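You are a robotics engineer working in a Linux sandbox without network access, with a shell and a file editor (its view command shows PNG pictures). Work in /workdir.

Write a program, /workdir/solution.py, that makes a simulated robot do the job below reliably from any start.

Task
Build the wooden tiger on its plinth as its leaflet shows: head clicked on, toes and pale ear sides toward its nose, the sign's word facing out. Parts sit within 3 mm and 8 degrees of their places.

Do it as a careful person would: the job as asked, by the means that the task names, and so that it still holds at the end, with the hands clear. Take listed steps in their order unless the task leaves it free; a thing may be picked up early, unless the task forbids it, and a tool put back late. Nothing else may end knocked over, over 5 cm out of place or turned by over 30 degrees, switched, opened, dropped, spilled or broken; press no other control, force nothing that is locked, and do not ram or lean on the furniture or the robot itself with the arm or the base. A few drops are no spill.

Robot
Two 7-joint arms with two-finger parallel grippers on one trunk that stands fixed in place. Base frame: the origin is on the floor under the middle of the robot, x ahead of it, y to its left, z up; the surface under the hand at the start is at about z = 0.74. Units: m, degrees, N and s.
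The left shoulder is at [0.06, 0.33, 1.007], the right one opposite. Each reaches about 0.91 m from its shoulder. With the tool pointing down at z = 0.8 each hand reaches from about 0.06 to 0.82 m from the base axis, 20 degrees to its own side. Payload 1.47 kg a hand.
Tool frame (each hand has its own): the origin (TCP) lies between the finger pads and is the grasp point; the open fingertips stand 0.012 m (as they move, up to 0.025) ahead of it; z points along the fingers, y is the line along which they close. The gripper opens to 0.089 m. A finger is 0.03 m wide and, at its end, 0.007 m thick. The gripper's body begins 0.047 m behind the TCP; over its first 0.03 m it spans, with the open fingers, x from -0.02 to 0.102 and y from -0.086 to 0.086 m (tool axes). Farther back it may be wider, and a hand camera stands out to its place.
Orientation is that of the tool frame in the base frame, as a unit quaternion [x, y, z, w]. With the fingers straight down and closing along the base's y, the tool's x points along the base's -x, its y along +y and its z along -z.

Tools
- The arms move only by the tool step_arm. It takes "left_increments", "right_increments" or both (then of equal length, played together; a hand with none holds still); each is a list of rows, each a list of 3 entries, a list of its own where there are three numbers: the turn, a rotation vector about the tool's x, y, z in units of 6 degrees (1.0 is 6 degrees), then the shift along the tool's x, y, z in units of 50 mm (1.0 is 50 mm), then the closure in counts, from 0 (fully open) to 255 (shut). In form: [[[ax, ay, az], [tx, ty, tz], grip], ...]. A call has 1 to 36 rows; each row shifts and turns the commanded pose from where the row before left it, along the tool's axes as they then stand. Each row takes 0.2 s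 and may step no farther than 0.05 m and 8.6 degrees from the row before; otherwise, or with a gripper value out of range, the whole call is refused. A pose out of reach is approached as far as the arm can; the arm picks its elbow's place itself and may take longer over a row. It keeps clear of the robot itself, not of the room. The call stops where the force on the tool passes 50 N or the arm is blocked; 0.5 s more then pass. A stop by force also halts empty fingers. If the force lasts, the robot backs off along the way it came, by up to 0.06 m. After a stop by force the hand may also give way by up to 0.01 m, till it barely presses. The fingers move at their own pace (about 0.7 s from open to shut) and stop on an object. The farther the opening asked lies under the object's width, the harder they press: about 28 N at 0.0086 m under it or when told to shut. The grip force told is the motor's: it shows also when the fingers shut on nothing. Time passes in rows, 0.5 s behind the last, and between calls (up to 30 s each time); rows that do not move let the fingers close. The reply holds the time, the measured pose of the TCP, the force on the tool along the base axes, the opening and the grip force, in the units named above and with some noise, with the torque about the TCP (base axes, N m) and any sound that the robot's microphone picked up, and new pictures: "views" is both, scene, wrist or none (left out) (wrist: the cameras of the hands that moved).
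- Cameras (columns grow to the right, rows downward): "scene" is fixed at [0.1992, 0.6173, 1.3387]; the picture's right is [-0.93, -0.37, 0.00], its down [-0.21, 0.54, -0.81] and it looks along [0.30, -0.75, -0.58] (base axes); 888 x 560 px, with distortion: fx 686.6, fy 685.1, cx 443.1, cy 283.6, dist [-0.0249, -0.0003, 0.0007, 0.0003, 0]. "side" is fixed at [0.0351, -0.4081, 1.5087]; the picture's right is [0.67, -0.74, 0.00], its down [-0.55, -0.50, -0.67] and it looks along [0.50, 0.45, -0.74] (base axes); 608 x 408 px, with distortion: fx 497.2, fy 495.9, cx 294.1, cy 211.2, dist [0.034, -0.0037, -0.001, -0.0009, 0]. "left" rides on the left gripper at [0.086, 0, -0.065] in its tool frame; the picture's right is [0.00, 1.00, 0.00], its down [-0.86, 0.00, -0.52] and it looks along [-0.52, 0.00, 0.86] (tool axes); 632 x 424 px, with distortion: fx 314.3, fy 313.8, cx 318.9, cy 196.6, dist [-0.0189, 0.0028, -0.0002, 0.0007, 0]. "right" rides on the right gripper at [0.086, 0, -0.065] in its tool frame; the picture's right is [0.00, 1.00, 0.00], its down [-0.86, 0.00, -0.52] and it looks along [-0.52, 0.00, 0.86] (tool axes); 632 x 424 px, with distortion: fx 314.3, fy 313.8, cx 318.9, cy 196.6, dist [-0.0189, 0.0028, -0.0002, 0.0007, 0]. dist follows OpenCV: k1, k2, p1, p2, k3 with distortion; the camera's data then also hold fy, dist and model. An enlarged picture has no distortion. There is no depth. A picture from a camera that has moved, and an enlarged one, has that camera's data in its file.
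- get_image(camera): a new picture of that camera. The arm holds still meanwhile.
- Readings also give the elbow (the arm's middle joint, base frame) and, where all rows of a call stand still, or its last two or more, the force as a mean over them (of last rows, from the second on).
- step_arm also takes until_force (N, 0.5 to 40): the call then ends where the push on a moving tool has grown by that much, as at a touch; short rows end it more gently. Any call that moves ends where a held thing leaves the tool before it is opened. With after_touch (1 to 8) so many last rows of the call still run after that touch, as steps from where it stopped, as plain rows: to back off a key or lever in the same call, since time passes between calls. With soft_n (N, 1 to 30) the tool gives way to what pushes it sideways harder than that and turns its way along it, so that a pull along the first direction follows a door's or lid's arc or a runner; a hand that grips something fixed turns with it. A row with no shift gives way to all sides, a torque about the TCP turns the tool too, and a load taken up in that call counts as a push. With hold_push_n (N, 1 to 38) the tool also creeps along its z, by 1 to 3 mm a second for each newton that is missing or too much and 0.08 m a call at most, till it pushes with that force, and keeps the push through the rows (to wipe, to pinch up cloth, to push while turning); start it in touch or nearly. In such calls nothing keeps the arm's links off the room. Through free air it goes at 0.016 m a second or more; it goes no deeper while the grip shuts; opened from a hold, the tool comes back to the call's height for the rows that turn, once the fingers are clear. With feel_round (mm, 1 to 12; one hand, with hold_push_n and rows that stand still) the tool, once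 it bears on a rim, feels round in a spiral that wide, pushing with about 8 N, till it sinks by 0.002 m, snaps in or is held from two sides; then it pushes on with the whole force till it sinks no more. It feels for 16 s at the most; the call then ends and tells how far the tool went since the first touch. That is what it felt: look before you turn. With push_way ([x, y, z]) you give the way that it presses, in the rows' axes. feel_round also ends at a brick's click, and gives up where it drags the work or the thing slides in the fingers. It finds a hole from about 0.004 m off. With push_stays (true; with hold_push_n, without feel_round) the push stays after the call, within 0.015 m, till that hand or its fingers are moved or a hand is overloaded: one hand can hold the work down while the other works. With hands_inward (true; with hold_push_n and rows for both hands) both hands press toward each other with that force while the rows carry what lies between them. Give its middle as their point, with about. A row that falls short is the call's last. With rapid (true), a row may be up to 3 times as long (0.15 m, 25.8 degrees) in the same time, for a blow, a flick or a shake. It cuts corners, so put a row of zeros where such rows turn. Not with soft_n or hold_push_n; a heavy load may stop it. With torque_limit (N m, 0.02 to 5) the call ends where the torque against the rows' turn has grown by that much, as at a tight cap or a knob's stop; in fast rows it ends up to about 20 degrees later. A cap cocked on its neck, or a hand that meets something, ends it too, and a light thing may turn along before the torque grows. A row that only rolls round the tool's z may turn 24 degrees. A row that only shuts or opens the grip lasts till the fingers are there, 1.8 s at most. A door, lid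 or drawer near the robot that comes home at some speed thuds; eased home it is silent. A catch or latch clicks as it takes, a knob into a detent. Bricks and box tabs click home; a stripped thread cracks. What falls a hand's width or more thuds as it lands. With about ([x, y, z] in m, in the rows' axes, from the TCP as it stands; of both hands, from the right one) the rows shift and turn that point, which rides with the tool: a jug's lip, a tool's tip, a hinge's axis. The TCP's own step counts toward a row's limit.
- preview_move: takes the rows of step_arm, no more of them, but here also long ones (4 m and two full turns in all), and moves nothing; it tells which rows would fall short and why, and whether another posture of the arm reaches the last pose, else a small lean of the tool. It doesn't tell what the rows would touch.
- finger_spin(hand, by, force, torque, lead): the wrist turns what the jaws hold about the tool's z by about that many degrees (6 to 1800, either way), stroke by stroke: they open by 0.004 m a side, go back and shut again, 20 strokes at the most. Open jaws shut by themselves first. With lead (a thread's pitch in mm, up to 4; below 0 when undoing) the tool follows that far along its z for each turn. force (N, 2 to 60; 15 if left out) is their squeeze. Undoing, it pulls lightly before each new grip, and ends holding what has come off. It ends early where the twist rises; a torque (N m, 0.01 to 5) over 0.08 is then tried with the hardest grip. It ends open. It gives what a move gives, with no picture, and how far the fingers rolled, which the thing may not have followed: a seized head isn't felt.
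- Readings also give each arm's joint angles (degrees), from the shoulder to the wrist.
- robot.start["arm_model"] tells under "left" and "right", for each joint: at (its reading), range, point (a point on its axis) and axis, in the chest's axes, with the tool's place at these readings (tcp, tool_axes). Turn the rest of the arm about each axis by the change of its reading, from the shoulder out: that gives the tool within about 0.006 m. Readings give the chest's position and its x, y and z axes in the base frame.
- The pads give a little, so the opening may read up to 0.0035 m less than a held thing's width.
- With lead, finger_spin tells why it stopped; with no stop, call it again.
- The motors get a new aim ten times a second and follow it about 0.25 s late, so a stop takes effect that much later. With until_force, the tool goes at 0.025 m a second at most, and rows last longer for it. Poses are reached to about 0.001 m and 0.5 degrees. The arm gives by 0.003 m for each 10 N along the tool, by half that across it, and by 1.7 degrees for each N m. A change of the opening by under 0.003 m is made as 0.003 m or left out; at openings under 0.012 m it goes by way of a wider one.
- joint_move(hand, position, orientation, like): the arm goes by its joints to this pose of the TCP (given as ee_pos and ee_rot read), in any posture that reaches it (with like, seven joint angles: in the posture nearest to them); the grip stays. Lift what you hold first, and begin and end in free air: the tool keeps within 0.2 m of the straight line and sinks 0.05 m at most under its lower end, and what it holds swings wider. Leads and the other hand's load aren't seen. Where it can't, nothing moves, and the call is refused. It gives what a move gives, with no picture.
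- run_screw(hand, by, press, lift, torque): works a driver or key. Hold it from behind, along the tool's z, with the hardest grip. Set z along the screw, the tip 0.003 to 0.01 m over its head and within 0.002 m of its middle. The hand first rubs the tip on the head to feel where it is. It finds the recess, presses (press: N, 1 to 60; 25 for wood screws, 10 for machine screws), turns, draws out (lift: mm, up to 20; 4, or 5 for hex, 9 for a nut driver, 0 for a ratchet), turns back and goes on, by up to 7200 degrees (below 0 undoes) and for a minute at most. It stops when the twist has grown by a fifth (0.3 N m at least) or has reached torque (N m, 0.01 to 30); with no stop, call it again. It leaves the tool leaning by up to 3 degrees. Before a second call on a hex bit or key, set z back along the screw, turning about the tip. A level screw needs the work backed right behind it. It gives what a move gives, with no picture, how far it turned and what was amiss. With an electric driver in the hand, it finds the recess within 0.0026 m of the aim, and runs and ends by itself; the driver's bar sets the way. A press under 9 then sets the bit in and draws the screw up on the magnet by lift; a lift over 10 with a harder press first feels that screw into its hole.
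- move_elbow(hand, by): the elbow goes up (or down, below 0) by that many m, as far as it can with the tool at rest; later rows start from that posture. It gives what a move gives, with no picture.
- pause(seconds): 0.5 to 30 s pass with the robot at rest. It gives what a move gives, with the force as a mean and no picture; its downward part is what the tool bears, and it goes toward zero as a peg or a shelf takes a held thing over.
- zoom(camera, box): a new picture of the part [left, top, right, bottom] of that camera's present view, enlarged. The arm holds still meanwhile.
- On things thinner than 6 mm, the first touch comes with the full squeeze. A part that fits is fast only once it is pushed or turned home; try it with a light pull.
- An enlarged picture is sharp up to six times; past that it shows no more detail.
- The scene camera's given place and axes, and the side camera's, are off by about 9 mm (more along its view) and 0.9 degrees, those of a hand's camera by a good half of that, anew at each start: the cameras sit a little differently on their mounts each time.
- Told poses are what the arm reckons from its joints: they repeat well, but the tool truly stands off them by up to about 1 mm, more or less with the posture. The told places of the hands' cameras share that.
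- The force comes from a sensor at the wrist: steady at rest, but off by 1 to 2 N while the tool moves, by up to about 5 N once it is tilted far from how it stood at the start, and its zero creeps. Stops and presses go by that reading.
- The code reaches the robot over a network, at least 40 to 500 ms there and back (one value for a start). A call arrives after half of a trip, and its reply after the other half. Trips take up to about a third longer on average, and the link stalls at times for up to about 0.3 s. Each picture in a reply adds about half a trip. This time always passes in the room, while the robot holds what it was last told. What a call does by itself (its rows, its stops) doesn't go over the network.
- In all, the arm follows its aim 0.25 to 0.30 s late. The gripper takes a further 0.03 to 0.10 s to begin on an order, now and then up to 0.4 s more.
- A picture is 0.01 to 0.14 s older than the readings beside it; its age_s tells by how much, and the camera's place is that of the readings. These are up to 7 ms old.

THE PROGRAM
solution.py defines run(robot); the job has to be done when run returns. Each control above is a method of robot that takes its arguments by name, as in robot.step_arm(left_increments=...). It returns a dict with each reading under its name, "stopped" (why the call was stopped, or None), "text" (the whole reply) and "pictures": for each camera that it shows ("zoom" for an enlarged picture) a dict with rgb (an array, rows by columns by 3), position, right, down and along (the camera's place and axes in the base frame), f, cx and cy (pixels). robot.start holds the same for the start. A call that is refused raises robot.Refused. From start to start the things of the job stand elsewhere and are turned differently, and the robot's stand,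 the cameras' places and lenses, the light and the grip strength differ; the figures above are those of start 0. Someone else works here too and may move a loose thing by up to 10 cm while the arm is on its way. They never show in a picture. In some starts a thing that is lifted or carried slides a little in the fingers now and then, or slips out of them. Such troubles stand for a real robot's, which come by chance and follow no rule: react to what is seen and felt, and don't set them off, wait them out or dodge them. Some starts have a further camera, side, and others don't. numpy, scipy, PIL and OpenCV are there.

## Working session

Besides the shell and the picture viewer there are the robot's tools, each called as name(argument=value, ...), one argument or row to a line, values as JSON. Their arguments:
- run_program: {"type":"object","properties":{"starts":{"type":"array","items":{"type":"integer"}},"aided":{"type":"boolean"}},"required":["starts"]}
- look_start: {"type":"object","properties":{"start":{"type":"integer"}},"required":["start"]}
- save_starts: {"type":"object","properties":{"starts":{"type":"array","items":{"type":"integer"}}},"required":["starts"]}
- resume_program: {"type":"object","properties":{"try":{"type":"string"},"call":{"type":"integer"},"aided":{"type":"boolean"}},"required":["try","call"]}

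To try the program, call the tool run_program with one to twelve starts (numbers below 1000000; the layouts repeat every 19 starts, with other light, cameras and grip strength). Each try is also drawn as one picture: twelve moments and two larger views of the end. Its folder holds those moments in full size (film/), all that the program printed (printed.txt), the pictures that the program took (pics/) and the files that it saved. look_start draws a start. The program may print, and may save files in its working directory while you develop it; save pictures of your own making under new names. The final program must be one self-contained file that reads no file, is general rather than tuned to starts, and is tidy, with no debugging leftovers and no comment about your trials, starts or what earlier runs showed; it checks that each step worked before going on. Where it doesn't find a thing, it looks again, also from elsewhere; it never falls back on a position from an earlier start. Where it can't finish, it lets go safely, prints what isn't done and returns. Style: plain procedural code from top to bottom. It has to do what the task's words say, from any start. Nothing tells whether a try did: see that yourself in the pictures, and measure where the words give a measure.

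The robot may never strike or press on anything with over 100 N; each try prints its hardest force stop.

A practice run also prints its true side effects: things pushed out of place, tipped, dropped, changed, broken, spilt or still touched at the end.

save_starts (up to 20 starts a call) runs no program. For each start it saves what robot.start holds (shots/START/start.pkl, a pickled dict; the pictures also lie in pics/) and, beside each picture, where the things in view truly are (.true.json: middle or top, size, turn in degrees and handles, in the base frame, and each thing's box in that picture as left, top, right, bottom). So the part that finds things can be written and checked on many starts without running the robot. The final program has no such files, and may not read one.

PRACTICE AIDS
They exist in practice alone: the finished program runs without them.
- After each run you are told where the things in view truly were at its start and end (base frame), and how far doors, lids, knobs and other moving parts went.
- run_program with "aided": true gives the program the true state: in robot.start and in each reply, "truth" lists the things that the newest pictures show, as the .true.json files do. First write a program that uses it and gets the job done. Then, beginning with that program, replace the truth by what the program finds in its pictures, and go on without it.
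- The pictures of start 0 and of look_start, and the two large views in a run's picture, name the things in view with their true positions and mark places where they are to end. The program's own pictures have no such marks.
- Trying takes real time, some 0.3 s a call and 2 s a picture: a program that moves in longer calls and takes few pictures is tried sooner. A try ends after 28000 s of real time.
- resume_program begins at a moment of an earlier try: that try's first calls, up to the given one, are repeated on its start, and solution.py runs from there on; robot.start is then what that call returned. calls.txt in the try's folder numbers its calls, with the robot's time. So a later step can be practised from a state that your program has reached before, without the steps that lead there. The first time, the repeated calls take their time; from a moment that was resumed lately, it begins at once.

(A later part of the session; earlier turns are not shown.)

```bash
cd /workdir; ls; cat mk.sh; wc -l dev/p*.py; ls runs | tail -30; free -m
```

```text
dev
keep
mk.sh
ortho.py
pics
runs
sheet.py
shots
show.py
solution.py
start0
truth.py
#!/bin/bash
cd /workdir; cat dev/p[0-9]_*.py > solution.py; for f in "$@"; do cat dev/$f.py >> solution.py; done; python -c "import ast;ast.parse(open('solution.py').read())"; wc -l solution.py
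    93 dev/p0_head.py
   209 dev/p1_shapes.py
    41 dev/p2_hand.py
   175 dev/p3_fit.py
   304 dev/p4_arm.py
   230 dev/p5_look.py
   265 dev/p6_find.py
   180 dev/p6_search.py
   224 dev/p7_plan.py
   453 dev/p8_build.py
  2174 total
009_start6
010_start6
011_start6
012_start0
012_start1
012_start10
012_start2
012_start3
012_start6
013_start1
013_start13
013_start2
013_start5
013_start6
014_start0
014_start11
014_start12
014_start4
014_start5
014_start8
015_start0
015_start5
016_start0
016_start8
017_start11
017_start12
017_start15
017_start18
017_start7
017_start9
               total        used        free      shared  buff/cache   available
Mem:            3984         348        3679          13         161        3636
Swap:              0           0           0
```

```bash
cd /workdir; cat dev/p0_head.py dev/p1_shapes.py dev/p2_hand.py
```

```text
"""Build the wooden tiger on its plinth, in the order of its leaflet."""
import functools
import itertools

import cv2
import numpy as np
from scipy import ndimage, sparse
from scipy.spatial import ConvexHull, cKDTree
from scipy.spatial.transform import Rotation

HANDS = ("left", "right")
X, Y, Z = np.eye(3)
state = {}


class Mishap(Exception):
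    """Something went otherwise than planned, and the robot has to take stock."""


# ---------------------------------------------------------------- poses

def pose(position=(0, 0, 0), axes=np.eye(3)):
    T = np.eye(4)
    T[:3, :3] = axes
    T[:3, 3] = position
    return T


def turn(vector):
    """Rotation matrix of a rotation vector in radians."""
    return cv2.Rodrigues(np.asarray(vector, float))[0]


def about(axis, degrees):
    return turn(np.asarray(axis) * np.radians(degrees))


def turn_vector(axes):
    return Rotation.from_matrix(axes).as_rotvec()


def inverse(T):
    return pose(-T[:3, :3].T @ T[:3, 3], T[:3, :3].T)


def apply(T, points):
    return np.asarray(points) @ T[:3, :3].T + T[:3, 3]


def shifted(T, shift):
    return pose(T[:3, 3] + shift, T[:3, :3])


def raised(T, height):
    return shifted(T, max(0, height - T[2, 3]) * Z)


def nudged(T, twist, centre):
    """T, turned by twist[3:] about centre and shifted by twist[:3]."""
    R = turn(twist[3:])
    return pose(centre + twist[:3] - R @ centre, R) @ T


def apart(A, B, point=(0, 0, 0)):
    """Distance (m) at a point of their frame, and angle (degrees), between two poses."""
    angle = np.degrees(np.linalg.norm(turn_vector(A[:3, :3].T @ B[:3, :3])))
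    return np.linalg.norm(apply(A, point) - apply(B, point)), angle


def heading(vector):
    return np.degrees(np.arctan2(vector[1], vector[0]))


def lean(vector):
    """Degrees between a unit vector and straight up."""
    return np.degrees(np.arccos(np.clip(vector[2], -1, 1)))


def wrap(degrees):
    return (degrees + 180) % 360 - 180


def unit(vector):
    return vector / max(np.linalg.norm(vector), 1e-12)


def grid(*values):
    return np.stack(np.meshgrid(*values, indexing="ij"), -1).reshape(-1, len(values)).astype(float)


def downward(yaw, pitch=0):
    """Tool axes with the camera's side at this heading and the fingers tipped toward it."""
    return about(Z, yaw) @ about(X, 180) @ about(Y, pitch)


# ---------------------------------------------------------------- shapes
# A part is a list of coloured convex solids, given in mm. Its origin lies under
# its middle, z points up and the finished tiger looks along -x.

def solid(points, colour, mark=False):
    """A convex solid. The rim of a mark shows even against the same colour."""
    points = np.asarray(points, float) / 1000
    planes = np.unique(ConvexHull(points).equations.round(7), axis=0)
    return {"points": points, "planes": planes, "colour": colour, "mark": mark}


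def box(xs, ys, zs, radius=0.0):
    """Corner points of a box, whose edges may be rounded."""
    if not radius:
        return grid(xs, ys, zs)
    octant = np.array([unit(v) for v in grid(range(5), range(5), range(5)) if v.sum() == 4])
    core = grid(*[(low + radius, high - radius) for low, high in (xs, ys, zs)])
    signs = grid(*[(-1, 1)] * 3)
    return (core[:, None] + radius * signs[:, None] * octant).reshape(-1, 3)


def ring(radius, centre, axes=np.eye(3)):
    angles = np.linspace(0, 2 * np.pi, 24, endpoint=False)
    return radius * np.c_[np.cos(angles), np.sin(angles), 0 * angles] @ axes.T + centre


def turned(profile, x=0.0):
    """Stacked cones from rows of (height, radius, colour up to the next row)."""
    return [solid(np.r_[ring(r0, [x, 0, z0]), ring(r1, [x, 0, z1])], colour)
            for (z0, r0, colour), (z1, r1, _) in zip(profile, profile[1:])]


def spot(outline, normal, colour):
    """A flat mark on a face: paint, a face's own rim, or the mouth of a hole."""
    lift = np.asarray(normal) * 0.04
    return solid(np.r_[outline + lift, outline - lift], colour, mark=True)


def patch(x, y, z, length, width, colour):
    return spot(grid((x - length / 2, x + length / 2), (y - width / 2, y + width / 2), [z]), Z, colour)


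def tenon(length, width, height, colour):
    """A square peg with a chamfered lower end."""
    x, y = length / 2, width / 2
    points = np.r_[grid((-x, x), (-y, y), (1, height)), grid((1 - x, x - 1), (1 - y, y - 1), [0])]
    return solid(points, colour)


def dowel(x, radius, foot, top):
    return turned([(foot, radius, "wood"), (top - 1.5, radius, "wood"), (top, radius - 1.5, None)], x)


def plinth_shape():
    top = grid((-99.5, 99.5), (-57, 57), [21])
    solids = [solid(np.r_[box((-100, 100), (-57.5, 57.5), (0, 20.5)), top], "green"),
              patch(0, 0, 20.98, 199.5, 114.5, "green"), patch(0, -40.5, 21, 71.2, 6.8, "pocket")]
    return solids + [patch(x, y, 21, 37.1, 25.1, "pocket") for x in (-56.2, 40) for y in (-2.1, 32)]


def stand_shape():
    solids = [solid(box((-80, 80), (-47.5, 47.5), (0, 16)), "wood"), patch(0, 0, 15.98, 159, 94, "wood")]
    holes = [(0, -28, 71, 7), (-55, 25.3, 7, 11), (-5, 25.3, 7, 11), (45, 25.3, 8.6, 8.6)]
    return solids + [patch(x, y, 16, length, width, "hole") for x, y, length, width in holes]


def leg_shape(profile):
    paw = [tenon(36, 24, 3.9, "white"), solid(box((-18, 18), (-12, 12), (2.5, 14), 3), "white")]
    toes = [solid(box((-18.1, -10), (y - 0.5, y + 0.5), (6, 14.1)), "black") for y in (-4, 4)]
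    top = spot(ring(profile[-1][1], [6, 0, 58]), Z, "orange")
    return paw + toes + turned(profile, 6) + dowel(6, 4, 58, 69) + [top]


def body_shape():
    solids = [solid(box((-70, 70), (-28, 28), (0, 52), 8.8), "orange"), patch(54.3, 0, 52.02, 8.8, 8.6, "hole")]
    solids += [spot(ring(4.5, centre), Z, "hole") for centre in grid((-48, 48), (-17, 17), [0])]
    for x, low in zip(range(-28, 57, 14), itertools.cycle((18, 26))):
        solids.append(patch(x, 0, 52, 5.45, 38, "black"))
        solids += [spot(np.r_[grid((x - 2.1, x + 2.1), [y], [43]), grid((x - 0.6, x + 0.6), [y], [low])], Y, "black")
                   for y in (-28, 28)]
    return solids + dowel(-48, 5, 52, 79)


def ruff_shape():
    solids = turned([(0, 19.9, "white"), (4, 24.4, "white"), (10.8, 24.4, "white"), (14.8, 19.9, None)])
    crown = solid(np.r_[ring(24.45, [0, 0, 10.8]), ring(19.95, [0, 0, 14.82])], "white", mark=True)
    return solids + [crown, spot(ring(6.5, [0, 0, 14.84]), Z, "bore")]


def head_shape():
    solids = [solid(box((-25, 25), (-28, 28), (0, 46), 7.7), "orange"),
              solid(box((-38.9, -18), (-15, 15), (4.1, 21.8), 5.7), "white"),
              solid(box((-40, -35), (-5.3, 5.3), (16.7, 22.8), 1.5), "black"),
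              spot(ring(5.6, [0, 0, 0]), Z, "hole")]
    for side in (-1, 1):
        solids += [patch(4, 15.5 * side, 46, 6.85, 10.85, "hole"),
                   spot(ring(6, [-25, 11.8 * side, 28.6], about(Y, 90)), X, "white"),
                   spot(ring(3.3, [-25.05, 11.8 * side, 28.6], about(Y, 90)), X, "black")]
    return solids


def ear_shape():
    disc = [ring(11.3, [x, 0, 22.6], about(Y, 90)) for x in (-3.87, 3.87)] + [grid((-3.87, 3.87), (-7, 7), [11])]
    pale = spot(ring(7.55, [-3.87, 0, 23.1], about(Y, 90)), X, "white")
    return [tenon(6, 10, 11, "wood"), solid(np.concatenate(disc), "black"), pale]


def tail_shape():
    root = turned([(12, 7.95, "orange"), (15.2, 7.95, "orange"), (18.4, 6, "orange"), (22, 6, "black"),
                   (25, 6, "orange"), (30, 6, "black"), (33, 6, None)])
    path = [(0, 33, 0), (0, 33.9, 9), (4.06, 46.1, 30), (13.35, 56.5, 38), (20, 67.2, 18), (20, 76, 0)]
    rings = [ring(6, [x, 0, z], about(Y, slant)) for x, z, slant in path]
    bend = [solid(np.r_[a, b], "orange") for a, b in zip(rings, rings[1:])]
    tip = turned([(76, 6, "black"), (82.6, 6, "black"), (86.6, 3.75, None)], 20)
    return [tenon(8, 8, 12, "wood")] + root + bend + tip


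def sign_shape():
    word = spot(grid((-31.1, 31.1), [-3], (14.3, 32.2)), Y, "white")
    faces = [spot(grid((-34.8, 34.8), [y], (1, 33.8)), Y, "wood") for y in (-2.98, 2.98)]
    return [tenon(70, 6, 34, "wood"), word, patch(0, 0, 34, 69.5, 5.5, "wood")] + faces


SHAPES = {
    "plinth": plinth_shape(),
    "stand": stand_shape(),
    "front leg": leg_shape([(14, 9.4, "orange"), (39.8, 9.9, "black"), (42.6, 9.95, "orange"), (58, 10.9, None)]),
    "hind leg": leg_shape([(14, 9.5, "orange"), (26, 9.4, "orange"), (36, 12.4, "black"), (38.9, 13.35, "orange"),
                           (43, 13.75, "black"), (45.9, 13.9, "orange"), (50, 14, "black"),
                           (52.9, 13.85, "orange"), (58, 12.07, None)]),
    "body": body_shape(),
    "ruff": ruff_shape(),
    "head": head_shape(),
    "ear": ear_shape(),
    "tail": tail_shape(),
    "sign": sign_shape(),
}
# The leaflet's steps: the part, what it goes onto, its place there (mm) and how far it sinks in (mm).
STEPS = [
    ("front leg", "plinth", (-56.2, 32, 14), 7),
    ("front leg", "plinth", (-56.2, -2.1, 14), 7),
    ("hind leg", "plinth", (40, 32, 14), 7),
    ("hind leg", "plinth", (40, -2.1, 14), 7),
    ("body", "plinth", (-2.1, 15, 72), 11),
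    ("ruff", "body", (-48, 0, 52), 27),
    ("head", "body", (-48, 0, 66.8), 12.2),
    ("ear", "head", (4, 15.5, 36), 10),
    ("ear", "head", (4, -15.5, 36), 10),
    ("tail", "body", (54.3, 0, 40), 12),
    ("sign", "plinth", (0, -40.5, 14), 7),
]
LEGS, BODY, RUFF, HEAD = range(4), 4, 5, 6


def corners(solids):
    return np.concatenate([body["points"] for body in solids])


@functools.cache
def bounds(kind):
    points = corners(SHAPES[kind])
    return np.array([points.min(0), points.max(0)])


def size_of(kind):
    return np.linalg.norm(np.diff(bounds(kind), axis=0))


def middle_of(kind, T):
    return apply(T, bounds(kind).mean(0))


@functools.cache
def twins(kind):
    """The turns, starting with none, after which a part looks much the same."""
    if kind.endswith("leg"):
        return [nudged(np.eye(4), np.r_[0 * Z, angle * Z], 0.006 * X) for angle in np.radians(range(0, 360, 30))]
    axes = {"head": [], "tail": [], "ruff": [X], "sign": [Z, X, Y], "body": [Z, X, Y]}.get(kind, [Z])
    centre = 0.026 * Z if kind == "body" else bounds(kind).mean(0) * Z
    return [nudged(np.eye(4), np.r_[0 * Z, np.pi * axis], centre) for axis in [0 * Z] + axes]


def distance_to(solids, points):
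    """Distance of points from a shape, negative inside, and a little short near its corners."""
    return np.min([(points @ body["planes"][:, :3].T + body["planes"][:, 3]).max(1) for body in solids], 0)


def lattice(solids, step, margin=0.0):
    """Evenly spaced points that fill the box round a shape."""
    points = corners(solids)
    low, high = points.min(0) - margin, points.max(0) + margin
    return grid(*[np.linspace(a, b, int(np.ceil((b - a) / step)) + 1) for a, b in zip(low, high)])


def skin(solids, step=0.003):
    """Points that cover a shape's surface, in random order."""
    found = []
    for body in solids:
        if not body["mark"]:
            points = lattice([body], step)
            heights = points @ body["planes"][:, :3].T + body["planes"][:, 3]
            height, normal = heights.max(1), body["planes"][heights.argmax(1), :3]
            found.append((points - height[:, None] * normal)[np.abs(height) < step / 2])
    return np.random.default_rng(0).permutation(np.concatenate(found))


SKINS = {kind: skin(solids) for kind, solids in SHAPES.items()}


def fingertip(gap):
    """How far the fingertips stand ahead of the TCP at this opening."""
    return np.sqrt(0.055 ** 2 - (gap / 2 - 0.0089) ** 2) - 0.030


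def pad_shape(gap):
    """The two fingers' plates and their rubber faces, in the tool frame."""
    solids = []
    for width, inner, outer, short in ((15.5, 2, 7, 0), (15, 0, 2, 0.8)):
        tip, angles = fingertip(gap) * 1000 - short, np.radians([0, 30, 60, 90])
        rim = np.r_[[[width, tip - 40]], np.c_[width - 3 + 3 * np.cos(angles), tip - 3 + 3 * np.sin(angles)]]
        points = np.array([(x * side, gap * 500 + y, z) for x, z in rim for side in (-1, 1) for y in (inner, outer)])
        solids += [solid(points * (1, side, 1), "black") for side in (-1, 1)]
    return solids


@functools.lru_cache(64)
def finger_shape(gap):
    """Both fingers with their links, in the tool frame."""
    tip, half = fingertip(gap) * 1000, gap * 500
    swing = np.arcsin((half - 8.9) / 55)
    elbow_y, elbow_z = 35 + 52 * np.sin(swing + 0.5), -82 + 52 * np.cos(swing + 0.5)
    pad = np.r_[grid((-15.5, 15.5), (half, half + 7), (tip - 42, tip - 2)), grid((-13.5, 13.5), (half, half + 7), [tip])]
    back = grid((-8.5, 8.5), (half + 7, half + 13.5), (tip - 42, tip - 8))
    link = np.r_[grid((-14, 14), (half + 2, half + 18), (tip - 52, tip - 41)),
                 grid((-8, 8), [elbow_y + 3], (elbow_z - 6, elbow_z + 9)), grid((-14, 14), (12, 45), [-75])]
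    return [solid(points * (1, side, 1), "black") for points in (pad, back, link) for side in (-1, 1)]


# The gripper's body and flange, the box on its back, and the camera on its stalk.
PALM = [solid(points, "black") for points in (
    np.r_[box((-22, 22), (-49, 49), [-46]), box((-29, 29), (-51, 51), [-70]), ring(39, [0, 0, -145])],
    np.r_[ring(39, [0, 0, -145]), ring(40, [0, 0, -200])],
    box((-56, -25), (-16, 16), (-114, -78)),
    box((-11, 11), (-11, 11), (-23, 1)) @ about(Y, -31).T + (86, 0, -65),
    box((-5, 5), (-5, 5), (-80, 0)) @ about(Y, 58).T + (90, 0, -80),
)]
CAMERA = pose((0.086, 0, -0.065), about(Y, -31.1) @ about(Z, 90))
OPEN = 0.0889
```

```bash
cd /workdir; cat dev/p3_fit.py dev/p4_arm.py
```

```text
# ---------------------------------------------------------------- fitting shapes to pictures

# Redness, greenness and darkness that each colour has against the bare table.
TINTS = {"orange": (1, 0, 0), "wood": (0.5, 0, 0), "green": (-0.2, 1, 0), "white": (0, 0, -0.2),
         "black": (0, 0, 1), "hole": (0.6, 0, 1), "pocket": (-0.2, 1, 0), "bore": (0, 0, 0), None: (0, 0, 0)}


def camera_of(view):
    """The camera's pose in the base frame."""
    return view["tool"] @ state["camera"][view["hand"]]


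def project(view, points):
    local = apply(inverse(camera_of(view)), points)
    depth = np.maximum(local[..., 2], 1e-3)
    return local[..., :2] / depth[..., None] * view["f"] + view["centre"], depth


def rays(view, pixels):
    """Directions through pixels, scaled to unit depth."""
    flat = (np.asarray(pixels, float) - view["centre"]) / view["f"]
    return np.c_[flat, np.ones(len(flat))] @ camera_of(view)[:3, :3].T


def in_picture(view, pixels, margin=0):
    return ((pixels >= margin) & (pixels <= view["size"] - 1 - margin)).all(-1)


def first_hits(view, pixels, placed):
    """For each pixel the index and depth of the nearest of the (solid, pose) pairs, or -1."""
    origin, directions = camera_of(view)[:3, 3], rays(view, pixels)
    index, depth = np.full(len(pixels), -1), np.full(len(pixels), np.inf)
    for k, (body, T) in enumerate(placed):
        outline = project(view, apply(T, body["points"]))[0]
        near = np.flatnonzero(((pixels >= outline.min(0)) & (pixels <= outline.max(0))).all(1))
        if not len(near):
            continue
        normals = body["planes"][:, :3] @ T[:3, :3].T
        outside = normals @ (origin - T[:3, 3]) + body["planes"][:, 3]
        slope = directions[near] @ normals.T
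        cross = -outside / np.where(np.abs(slope) < 1e-12, 1e-12, slope)
        enter = np.where(slope < 0, cross, 0).max(1)
        leave = np.where(slope >= 0, cross, np.inf).min(1)
        hit = (enter < leave) & (enter < depth[near])
        index[near[hit]], depth[near[hit]] = k, enter[hit]
    return index, depth


def outline_samples(view, solids, T, others, count):
    """Visible points on a shape's edges: place, outward direction in the picture, change of tint."""
    loops = []
    for body in solids:
        points = apply(T, body["points"])
        pixels = project(view, points)[0]
        order = cv2.convexHull(pixels.astype(np.float32), returnPoints=False)[:, 0]
        order = np.r_[order, order[0]]
        steps = np.diff(pixels[order], axis=0)
        loops.append((points[order], steps, np.r_[0, np.cumsum(np.linalg.norm(steps, axis=1))]))
    spacing = max(2.5, sum(run[-1] for _, _, run in loops) / count)
    places, outward, owner = [], [], []
    for k, (points, steps, run) in enumerate(loops):
        along = np.arange(spacing / 2, run[-1], spacing)
        side = np.searchsorted(run, along) - 1
        length = np.diff(run)[side, None]
        places.append(points[side] + (along - run[side])[:, None] / length * (points[side + 1] - points[side]))
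        outward.append(steps[side][:, ::-1] * (1, -1) / length)
        owner.append(np.full(len(along), k))
    places, outward, owner = np.concatenate(places), np.concatenate(outward), np.concatenate(owner)
    pixels, depth = project(view, places)
    placed = [(body, T) for body in solids] + others
    colours = np.array([body["colour"] for body, _ in placed] + [None])
    marks = np.array([body["mark"] for body, _ in placed] + [False])
    hits, hit_depth = first_hits(view, np.r_[pixels - outward, pixels + 2 * outward], placed)
    inner, outer = np.split(hits, 2)
    behind = hit_depth[len(pixels):] - depth
    keep = in_picture(view, pixels, 4) & (inner == owner) & (behind > -0.002)
    keep &= (colours[outer] != colours[owner]) | marks[owner] | (outer >= len(solids)) | (behind > 0.008)
    tints = np.array([TINTS[colour] for colour in colours], float)
    return places[keep], outward[keep], (tints[owner] - tints[outer])[keep]


def edge_strength(view, pixels, outward, tint, half):
    """How much each step along the outward lines looks like the expected edge."""
    steps = np.arange(-half - 3, half + 4, dtype=float)
    lines = pixels[:, None] + steps[:, None] * outward[:, None]
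    across = outward[:, None, ::-1] * (1, -1)
    colour = sum(cv2.remap(view["smooth"], (lines + side * across).astype(np.float32), None, cv2.INTER_LINEAR,
                           borderMode=cv2.BORDER_REPLICATE) for side in (-1.5, 0, 1.5)) / 3
    light = colour.sum(2) + 30
    red, green, blue = np.moveaxis(colour, 2, 0)
    tints = np.stack([(red - green) / light * 4, (2 * green - red - blue) / light * 2, -np.log(light)], 2)
    change = tints[:, :-6] - tints[:, 6:]
    size = np.linalg.norm(tint, axis=1, keepdims=True)
    agree = np.einsum("nkc,nc->nk", change, tint / np.maximum(size, 1e-6))
    gate = np.where(size > 0.25, np.clip(0.25 + agree * 5, 0.05, 1), 0.8)
    slope = np.linalg.norm(colour[:, 4:-2] - colour[:, 2:-4], axis=2)
    return slope, gate * slope / np.sqrt(light[:, 3:-3]) / 1.5


def edge_offsets(view, solids, T, others, reach, count=900):
    """Where the picture's edges lie against a shape's, within reach (m) of them.

    Gives the points, the way in which each was measured, its offset (m) and its weight.
    """
    places, outward, tint = outline_samples(view, solids, T, others, count)
    if len(places) < 3:
        return np.zeros((0, 3)), np.zeros((0, 3)), np.zeros(0), np.zeros(0)
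    pixels, depth = project(view, places)
    window = max(reach * view["f"] / np.median(depth), 2.0)
    half = int(np.ceil(window)) + 1
    slope, strength = edge_strength(view, pixels, outward, tint, half)
    steps = np.arange(1 - half, half)
    peak = (slope[:, 1:-1] >= slope[:, :-2]) & (slope[:, 1:-1] > slope[:, 2:])
    strength = np.minimum(strength[:, 1:-1], 3) * peak
    best = (strength * np.exp(-1.5 * (steps / window) ** 2)).argmax(1)
    rows = np.arange(len(best))
    before, top, after = (slope[rows, best + k] for k in range(3))
    offset = steps[best] + np.clip(0.5 * (after - before) / np.maximum(2 * top - before - after, 1e-6), -0.5, 0.5)
    weight = np.clip((strength[rows, best] - 0.15) / 0.6, 0, 1)
    axes = camera_of(view)[:3, :3]
    flat = (pixels - view["centre"]) / view["f"]
    ways = np.c_[outward, -(outward * flat).sum(1)] @ axes.T
    return places, ways, offset * depth / view["f"], weight


def reaches(first):
    """Shrinking search distances for a fit."""
    return [max(first * 0.65 ** k, 0.0006) for k in range(3 + int(np.log(first / 0.0006) / np.log(1 / 0.65)))]


def solve(slopes, offsets, weights, scale, stiffness, pull):
    """Robust least squares with a Gaussian prior."""
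    step = np.zeros(slopes.shape[1])
    for widen in (4, 2, 1, 1, 1):
        robust = weights / (1 + ((offsets - slopes @ step) / (scale * widen)) ** 2) ** 2 / scale ** 2
        step = np.linalg.solve(slopes.T @ (slopes * robust[:, None]) + stiffness,
                               slopes.T @ (robust * offsets) + stiffness @ pull)
    return step


def prior(shift, degrees, axes=np.eye(3)):
    """Stiffness of a pose that is known to within these amounts along and about the given axes."""
    sigma = np.r_[np.broadcast_to(shift, 3), np.radians(np.broadcast_to(degrees, 3))]
    both = np.kron(np.eye(2), axes)
    return both @ np.diag(sigma ** -2.0) @ both.T


def fit(solids, sightings, start, stiffness, reach):
    """Refine a pose on the pictures' edges.

    A sighting is (view, frame, others): the pose is sought in that frame, and the
    (solid, pose) pairs of others may hide it.
    """
    middle = corners(solids).mean(0)
    T = start
    for window in reaches(reach):
        centre = apply(T, middle)
        rows = []
        for view, frame, others in sightings:
            places, ways, offset, weight = edge_offsets(view, solids, frame @ T, others, window)
            places, ways = apply(inverse(frame), places), ways @ frame[:3, :3]
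            rows.append((np.c_[ways, np.cross(places - centre, ways)], offset, weight * 40 / max(len(weight), 100)))
        pull = np.r_[apply(start, middle) - centre, turn_vector(start[:3, :3] @ T[:3, :3].T)]
        T = nudged(T, solve(*map(np.concatenate, zip(*rows)), window / 2, stiffness, pull), centre)
    return T


def support(view, solids, T, others):
    """The share of a shape's visible edges that a picture bears out, and their length in steps."""
    _, _, offset, weight = edge_offsets(view, solids, T, others, 0.0006, np.inf)
    pixel = project(view, T[:3, 3])[1] / view["f"]
    found = (np.abs(offset) < 0.0003 + 0.6 * pixel) * np.minimum(2 * weight, 1)
    return found.sum() / max(len(found), 40), len(found)


# ---------------------------------------------------------------- the arms

def call(name, **arguments):
    reply = getattr(state["robot"], name)(**arguments)
    state["readings"].update(reply)
    return reply


def reading(hand, name):
    return np.array(state["readings"][f"{hand}_{name}"], float)


def other(hand):
    return HANDS[1 - HANDS.index(hand)]


def outward(hand):
    return 1 if hand == "left" else -1


def told_tool(hand):
    return pose(reading(hand, "ee_pos"), Rotation.from_quat(reading(hand, "ee_rot")).as_matrix())


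def tool(hand):
    """The tool's pose, in step with the place last told for its camera."""
    return told_tool(hand) @ state["offset"][hand]


def chain(hand, angles):
    """The joints' axes and points, and the tool's pose, at these joint angles."""
    model, T = state["arm"][hand], state["chest"]
    axes, points = [], []
    for axis, point, angle in zip(model["axis"], model["point"], angles - model["at"]):
        axes.append(T[:3, :3] @ axis)
        points.append(T[:3, :3] @ point + T[:3, 3])
        R = about(axis, angle)
        T = T @ pose(point - R @ point, R)
    return np.array(axes), np.array(points), T @ pose(model["tcp"], model["tool_axes"].T)


def solve_arm(hand, goal, angles, swivel, margins):
    """Joint angles near the given ones that reach a pose and keep margins to the joints' ends, or None."""
    low, high = state["arm"][hand]["range"].T + margins * [[1], [-1]]
    for count in range(40):
        axes, points, T = chain(hand, angles)
        error = np.r_[goal[:3, 3] - T[:3, 3], 0.3 * turn_vector(goal[:3, :3] @ T[:3, :3].T)]
        if np.linalg.norm(error) < 0.0005 and count > 8:
            return angles if low[6] < angles[6] < high[6] else None
        slopes = np.r_[np.cross(axes, T[:3, 3] - points).T, 0.3 * axes.T]
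        back = slopes.T @ np.linalg.inv(slopes @ slopes.T + 2e-4 * np.eye(6))
        ease = np.clip(angles, low + 8, high - 8) - angles
        ease[2] = 0.5 * (swivel - angles[2])
        step = np.degrees(back @ error) + (count < 14) * (np.eye(7) - back @ slopes) @ ease
        angles = angles + step * min(1, 25 / max(np.abs(step).max(), 1e-9))
        angles = np.r_[np.clip(angles, low, high)[:6], wrap(angles[6])]
    return None


def posture(hand, goal, near=None):
    """Elbow-up joint angles for a tool pose, or None. With near, they continue from those angles."""
    margins = np.array([(12, 12, 12, 30, 12, 12, 12), (12, 12, 12, 8, 12, 12, 12)])
    if near is not None:
        angles = solve_arm(hand, goal, near, near[2], np.maximum(margins - 9, 3))
        return angles if angles is not None and np.abs(angles - near).max() < 70 else None
    wrist = apply(goal, (0, 0, -0.2)) - apply(state["chest"], state["arm"][hand]["point"][0])
    if np.linalg.norm(wrist) > 0.76:
        return None
    side, azimuth = -outward(hand), heading(wrist)
    upright = turn(np.cross(goal[:3, 2], -Z)) @ goal[:3, :3]
    seed = np.array([side * azimuth, 0, 0, 115, 0, 65, wrap(side * (azimuth - heading(upright[:, 0])))])
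    for swivel in (0, 35, -35):
        angles = solve_arm(hand, goal, seed, swivel, margins)
        if angles is not None:
            return angles
    return None


def arm_balls(hand, angles):
    """Centres of the balls that cover the wrist, the forearm and the elbow."""
    _, points, T = chain(hand, angles)
    knuckle, wrist, elbow = apply(T, (0, 0, -0.235)), points[4], points[3]
    return np.r_[np.linspace(knuckle, wrist, 3), np.linspace(wrist, elbow, 8)[1:]]


def clearance(solids, T, points, within=0.04):
    """Least distance from a shape at pose T to the table and to some points, up to within."""
    own = corners(solids)
    least = min(within, apply(T, own)[:, 2].min() - state["table"])
    local = apply(inverse(T), points)
    local = local[((local > own.min(0) - within) & (local < own.max(0) + within)).all(1)]
    for body in solids:
        low, high = body["points"].min(0) - within, body["points"].max(0) + within
        near = local[((local > low) & (local < high)).all(1)]
        if len(near):
            least = min(least, distance_to([body], near).min())
    return least


def arm_clearance(hand, angles, points):
    balls = arm_balls(hand, angles)
    least = balls[:, 2].min() - state["table"]
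    points = points[points[:, 2] > balls[:, 2].min() - 0.11]
    if len(points):
        least = min(least, cKDTree(balls).query(points)[0].min())
    return least - 0.065


def hand_shape(hand):
    """The hand as it is now, with what it holds, in the tool frame."""
    solids, load = PALM + finger_shape(state["opening"][hand]), state["load"][hand]
    if load:
        solids = solids + [solid(apply(load["held"], box(*bounds(load["part"]["kind"]).T)) * 1000, None)]
    return solids


def arm_points(hand, angles):
    """Points that cover one arm and its hand, for the other arm to keep clear of."""
    shell = 0.06 * np.array([unit(v) for v in grid(*[(-1, -0.4, 0.4, 1)] * 3)])
    own = apply(chain(hand, angles)[2], skin(hand_shape(hand), 0.008))
    return np.r_[own, (arm_balls(hand, angles)[:, None] + shell).reshape(-1, 3)]


def located():
    return [part for part in state["parts"] if part["pose"] is not None]


def obstacles(without=None):
    """Points on all that stands on the table, but for one part."""
    parts = [apply(part["pose"], SKINS[part["kind"]]) for part in located() if part is not without]
    return np.concatenate([state["clutter"]] + parts)


def thinned(points, step=0.008):
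    return points[np.unique((points / step).round().astype(int), axis=0, return_index=True)[1]]


def swing_clearance(hand, first, last, points):
    """Least clearance along a move by the joints."""
    solids, least = hand_shape(hand), np.inf
    for angles in np.linspace(first, last, int(np.abs(last - first).max() / 3) + 3):
        least = min(least, clearance(solids, chain(hand, angles)[2], points), arm_clearance(hand, angles, points))
    return least


def check_loads(mover, reply):
    """Notice that a hand has lost what it held."""
    for hand, load in state["load"].items():
        told = hand == mover and "left the tool" in (reply["stopped"] or "")
        if load and (told or reading(hand, "finger_gap") < load["width"] / 2):
            state["load"][hand], state["opening"][hand] = None, 0.0
            raise Mishap(f"the {load['part']['kind']} slipped out of the fingers")


def move(hand, name, /, touch=False, **arguments):
    """Make a move that may only be stopped if it is meant to touch something."""
    try:
        reply = call(name, **arguments)
    except state["robot"].Refused as why:
        raise Mishap(f"a move was refused: {why}") from why
    check_loads(hand, reply)
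    if reply["stopped"] and not touch:
        raise Mishap(f"the {hand} arm was stopped: {reply['stopped']}")
    return reply


def follow(hand, poses, **options):
    """Move the tool through poses, one to a row."""
    steps = [inverse(A) @ B for A, B in zip([tool(hand)] + poses, poses)]
    rows = [[(np.degrees(turn_vector(step[:3, :3])) / 6).tolist(), (step[:3, 3] / 0.05).tolist(), state["counts"][hand]]
            for step in steps]
    return move(hand, "step_arm", **{f"{hand}_increments": rows}, **options)


def slide(hand, goal, step=0.04, **options):
    """Move the tool straight to a pose, in rows of at most step."""
    start = tool(hand)
    shift, spin = goal[:3, 3] - start[:3, 3], turn_vector(start[:3, :3].T @ goal[:3, :3])
    count = int(np.clip(np.ceil(max(np.linalg.norm(shift) / step, np.degrees(np.linalg.norm(spin)) / 7)), 1, 36))
    shares = np.arange(1, count + 1) / count
    return follow(hand, [pose(start[:3, 3] + shift * k, start[:3, :3] @ turn(spin * k)) for k in shares], **options)


def still_rows(hand, count=1):
    return {f"{hand}_increments": [[[0, 0, 0], [0, 0, 0], state["counts"][hand]]] * count}


def set_fingers(hand, opening):
    """Drive the fingers to an opening, and tell the gap that they reach."""
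    state["counts"][hand] = int(np.interp(opening, (0, 0.022, 0.044, 0.0669, OPEN), (255, 192, 128, 64, 0)))
    call("step_arm", **still_rows(hand))
    state["opening"][hand] = float(np.clip(reading(hand, "finger_gap"), 0, OPEN))
    return state["opening"][hand]


def find_way(hand, goal):
    """The lowest clear way to a pose: (clearance, where to rise to, where to swing to, its joint angles)."""
    now, start, end = reading(hand, "joint angles"), tool(hand), posture(hand, goal)
    if end is None:
        raise Mishap(f"the {hand} arm cannot reach where it has to go")
    points = np.r_[thinned(obstacles()), arm_points(other(hand), reading(other(hand), "joint angles"))]
    best = (-np.inf,)
    for height in min(start[2, 3], goal[2, 3]) + np.arange(0, 0.4, 0.03):
        up, over = raised(start, height), raised(goal, height)
        first = posture(hand, up, now) if height > start[2, 3] else now
        last = posture(hand, over, end)
        if first is not None and last is not None:
            room = swing_clearance(hand, first, last, points)
            if room > best[0] + 0.002:
                best = (room, up, over, last)
            if room > 0.02:
                break
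    return best


def swing(hand, goal, angles, halvings=0):
    """Go to a pose by the joints, in halves if the way strays far from a straight line or is refused."""
    path = np.linspace(reading(hand, "joint angles"), angles, 25)
    places = np.array([chain(hand, values)[2][:3, 3] for values in path])
    astray = np.linalg.norm(places - np.linspace(places[0], places[-1], len(places)), axis=1).max()
    if astray < 0.12 and places[:, 2].min() > places[[0, -1], 2].min() - 0.03:
        told = goal @ inverse(state["offset"][hand])
        try:
            move(hand, "joint_move", hand=hand, position=told[:3, 3].tolist(), like=angles.tolist(),
                 orientation=Rotation.from_matrix(told[:3, :3]).as_quat().tolist())
            return
        except Mishap as what:
            if halvings > 2 or not isinstance(what.__cause__, state["robot"].Refused):
                raise
    swing(hand, chain(hand, path[12])[2] @ state["offset"][hand], path[12], halvings + 1)
    swing(hand, goal, angles, halvings + 1)


def travel(hand, goal):
    """Bring the tool to a pose, rising over what stands in the way."""
    if apart(tool(hand), goal)[0] < 0.002 and apart(tool(hand), goal)[1] < 2:
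        return
    room, *way = find_way(hand, goal)
    while room < 0.012 and tool(hand)[2, 3] < 1.05:
        before = tool(hand)[2, 3]
        slide(hand, shifted(tool(hand), 0.08 * Z))
        room, *way = find_way(hand, goal)
        if tool(hand)[2, 3] < before + 0.04:
            break
    if room < 0.004:
        raise Mishap(f"the {hand} arm has no clear way")
    up, over, angles = way
    if up[2, 3] > tool(hand)[2, 3] + 0.001:
        slide(hand, up)
    swing(hand, over, angles)
    if over[2, 3] > goal[2, 3] + 0.001:
        slide(hand, goal, 0.02)


def height_map(points, half, empty):
    """The height of the highest point in each centimetre cell, out to half cells from the origin."""
    cells = np.round(points[:, :2] / 0.01).astype(int) + half
    inside = ((cells >= 0) & (cells <= 2 * half)).all(1)
    heights = np.full((2 * half + 1, 2 * half + 1), empty)
    np.maximum.at(heights, tuple(cells[inside].T), points[inside, 2])
    return heights


def low_way(hand, end):
    """Places for the tool, turned as it is, that lead to over a point, round things rather than over them."""
    here, span = tool(hand)[:3, 3], np.arange(-60, 61) * 0.01
    tops = height_map(obstacles() - here * (1, 1, 0), 60, state["table"])
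    underside = height_map(here - apply(tool(hand), skin(hand_shape(hand), 0.006)), 20, -1.0)
    heights = ndimage.grey_dilation(ndimage.maximum_filter(tops, 5), structure=underside) + 0.015
    places = np.c_[grid(span, span) + here[:2], np.maximum(heights.ravel(), here[2])]
    toll = places[:, 2] - here[2] + 0.02 + cKDTree(state["bare"][:, :2]).query(places[:, :2])[0]
    cells = cKDTree(places[:, :2])
    a, b = cells.query_pairs(0.023, output_type="ndarray").T
    costs = sparse.csr_matrix((np.linalg.norm(places[a] - places[b], axis=1) * (toll[a] + toll[b]), (a, b)))
    costs.resize(len(places), len(places))
    first, last = cells.query([here[:2], end[:2]])[1]
    onward, way = sparse.csgraph.dijkstra(costs, False, last, True)[1], [first]
    while way[-1] != last:
        way.append(onward[way[-1]])
    return np.r_[[here], places[way]]


def carry(hand, goal):
    """Bring a held part to a pose, low over the table for as far as can be, so that it never has far to fall."""
    way, poses = low_way(hand, goal[:3, 3]), []
    run = np.r_[0, np.cumsum(np.linalg.norm(np.diff(way, axis=0), axis=1))]
    angles, points = reading(hand, "joint angles"), thinned(obstacles())
    for distance in np.arange(0.025, run[-1], 0.025)[:36]:
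        G = pose([np.interp(distance, run, values) for values in way.T], tool(hand)[:3, :3])
        angles = posture(hand, G, angles)
        if angles is None or arm_clearance(hand, angles, points) < 0.015:
            break
        if G[2, 3] > goal[2, 3] and np.linalg.norm((G - goal)[:2, 3]) < 0.1:
            break
        poses.append(G)
    if poses:
        follow(hand, poses)
    travel(hand, goal)


def park(hand):
    travel(hand, pose((0.25, 0.5 * outward(hand), 1.15), downward(45 * outward(hand))))
```

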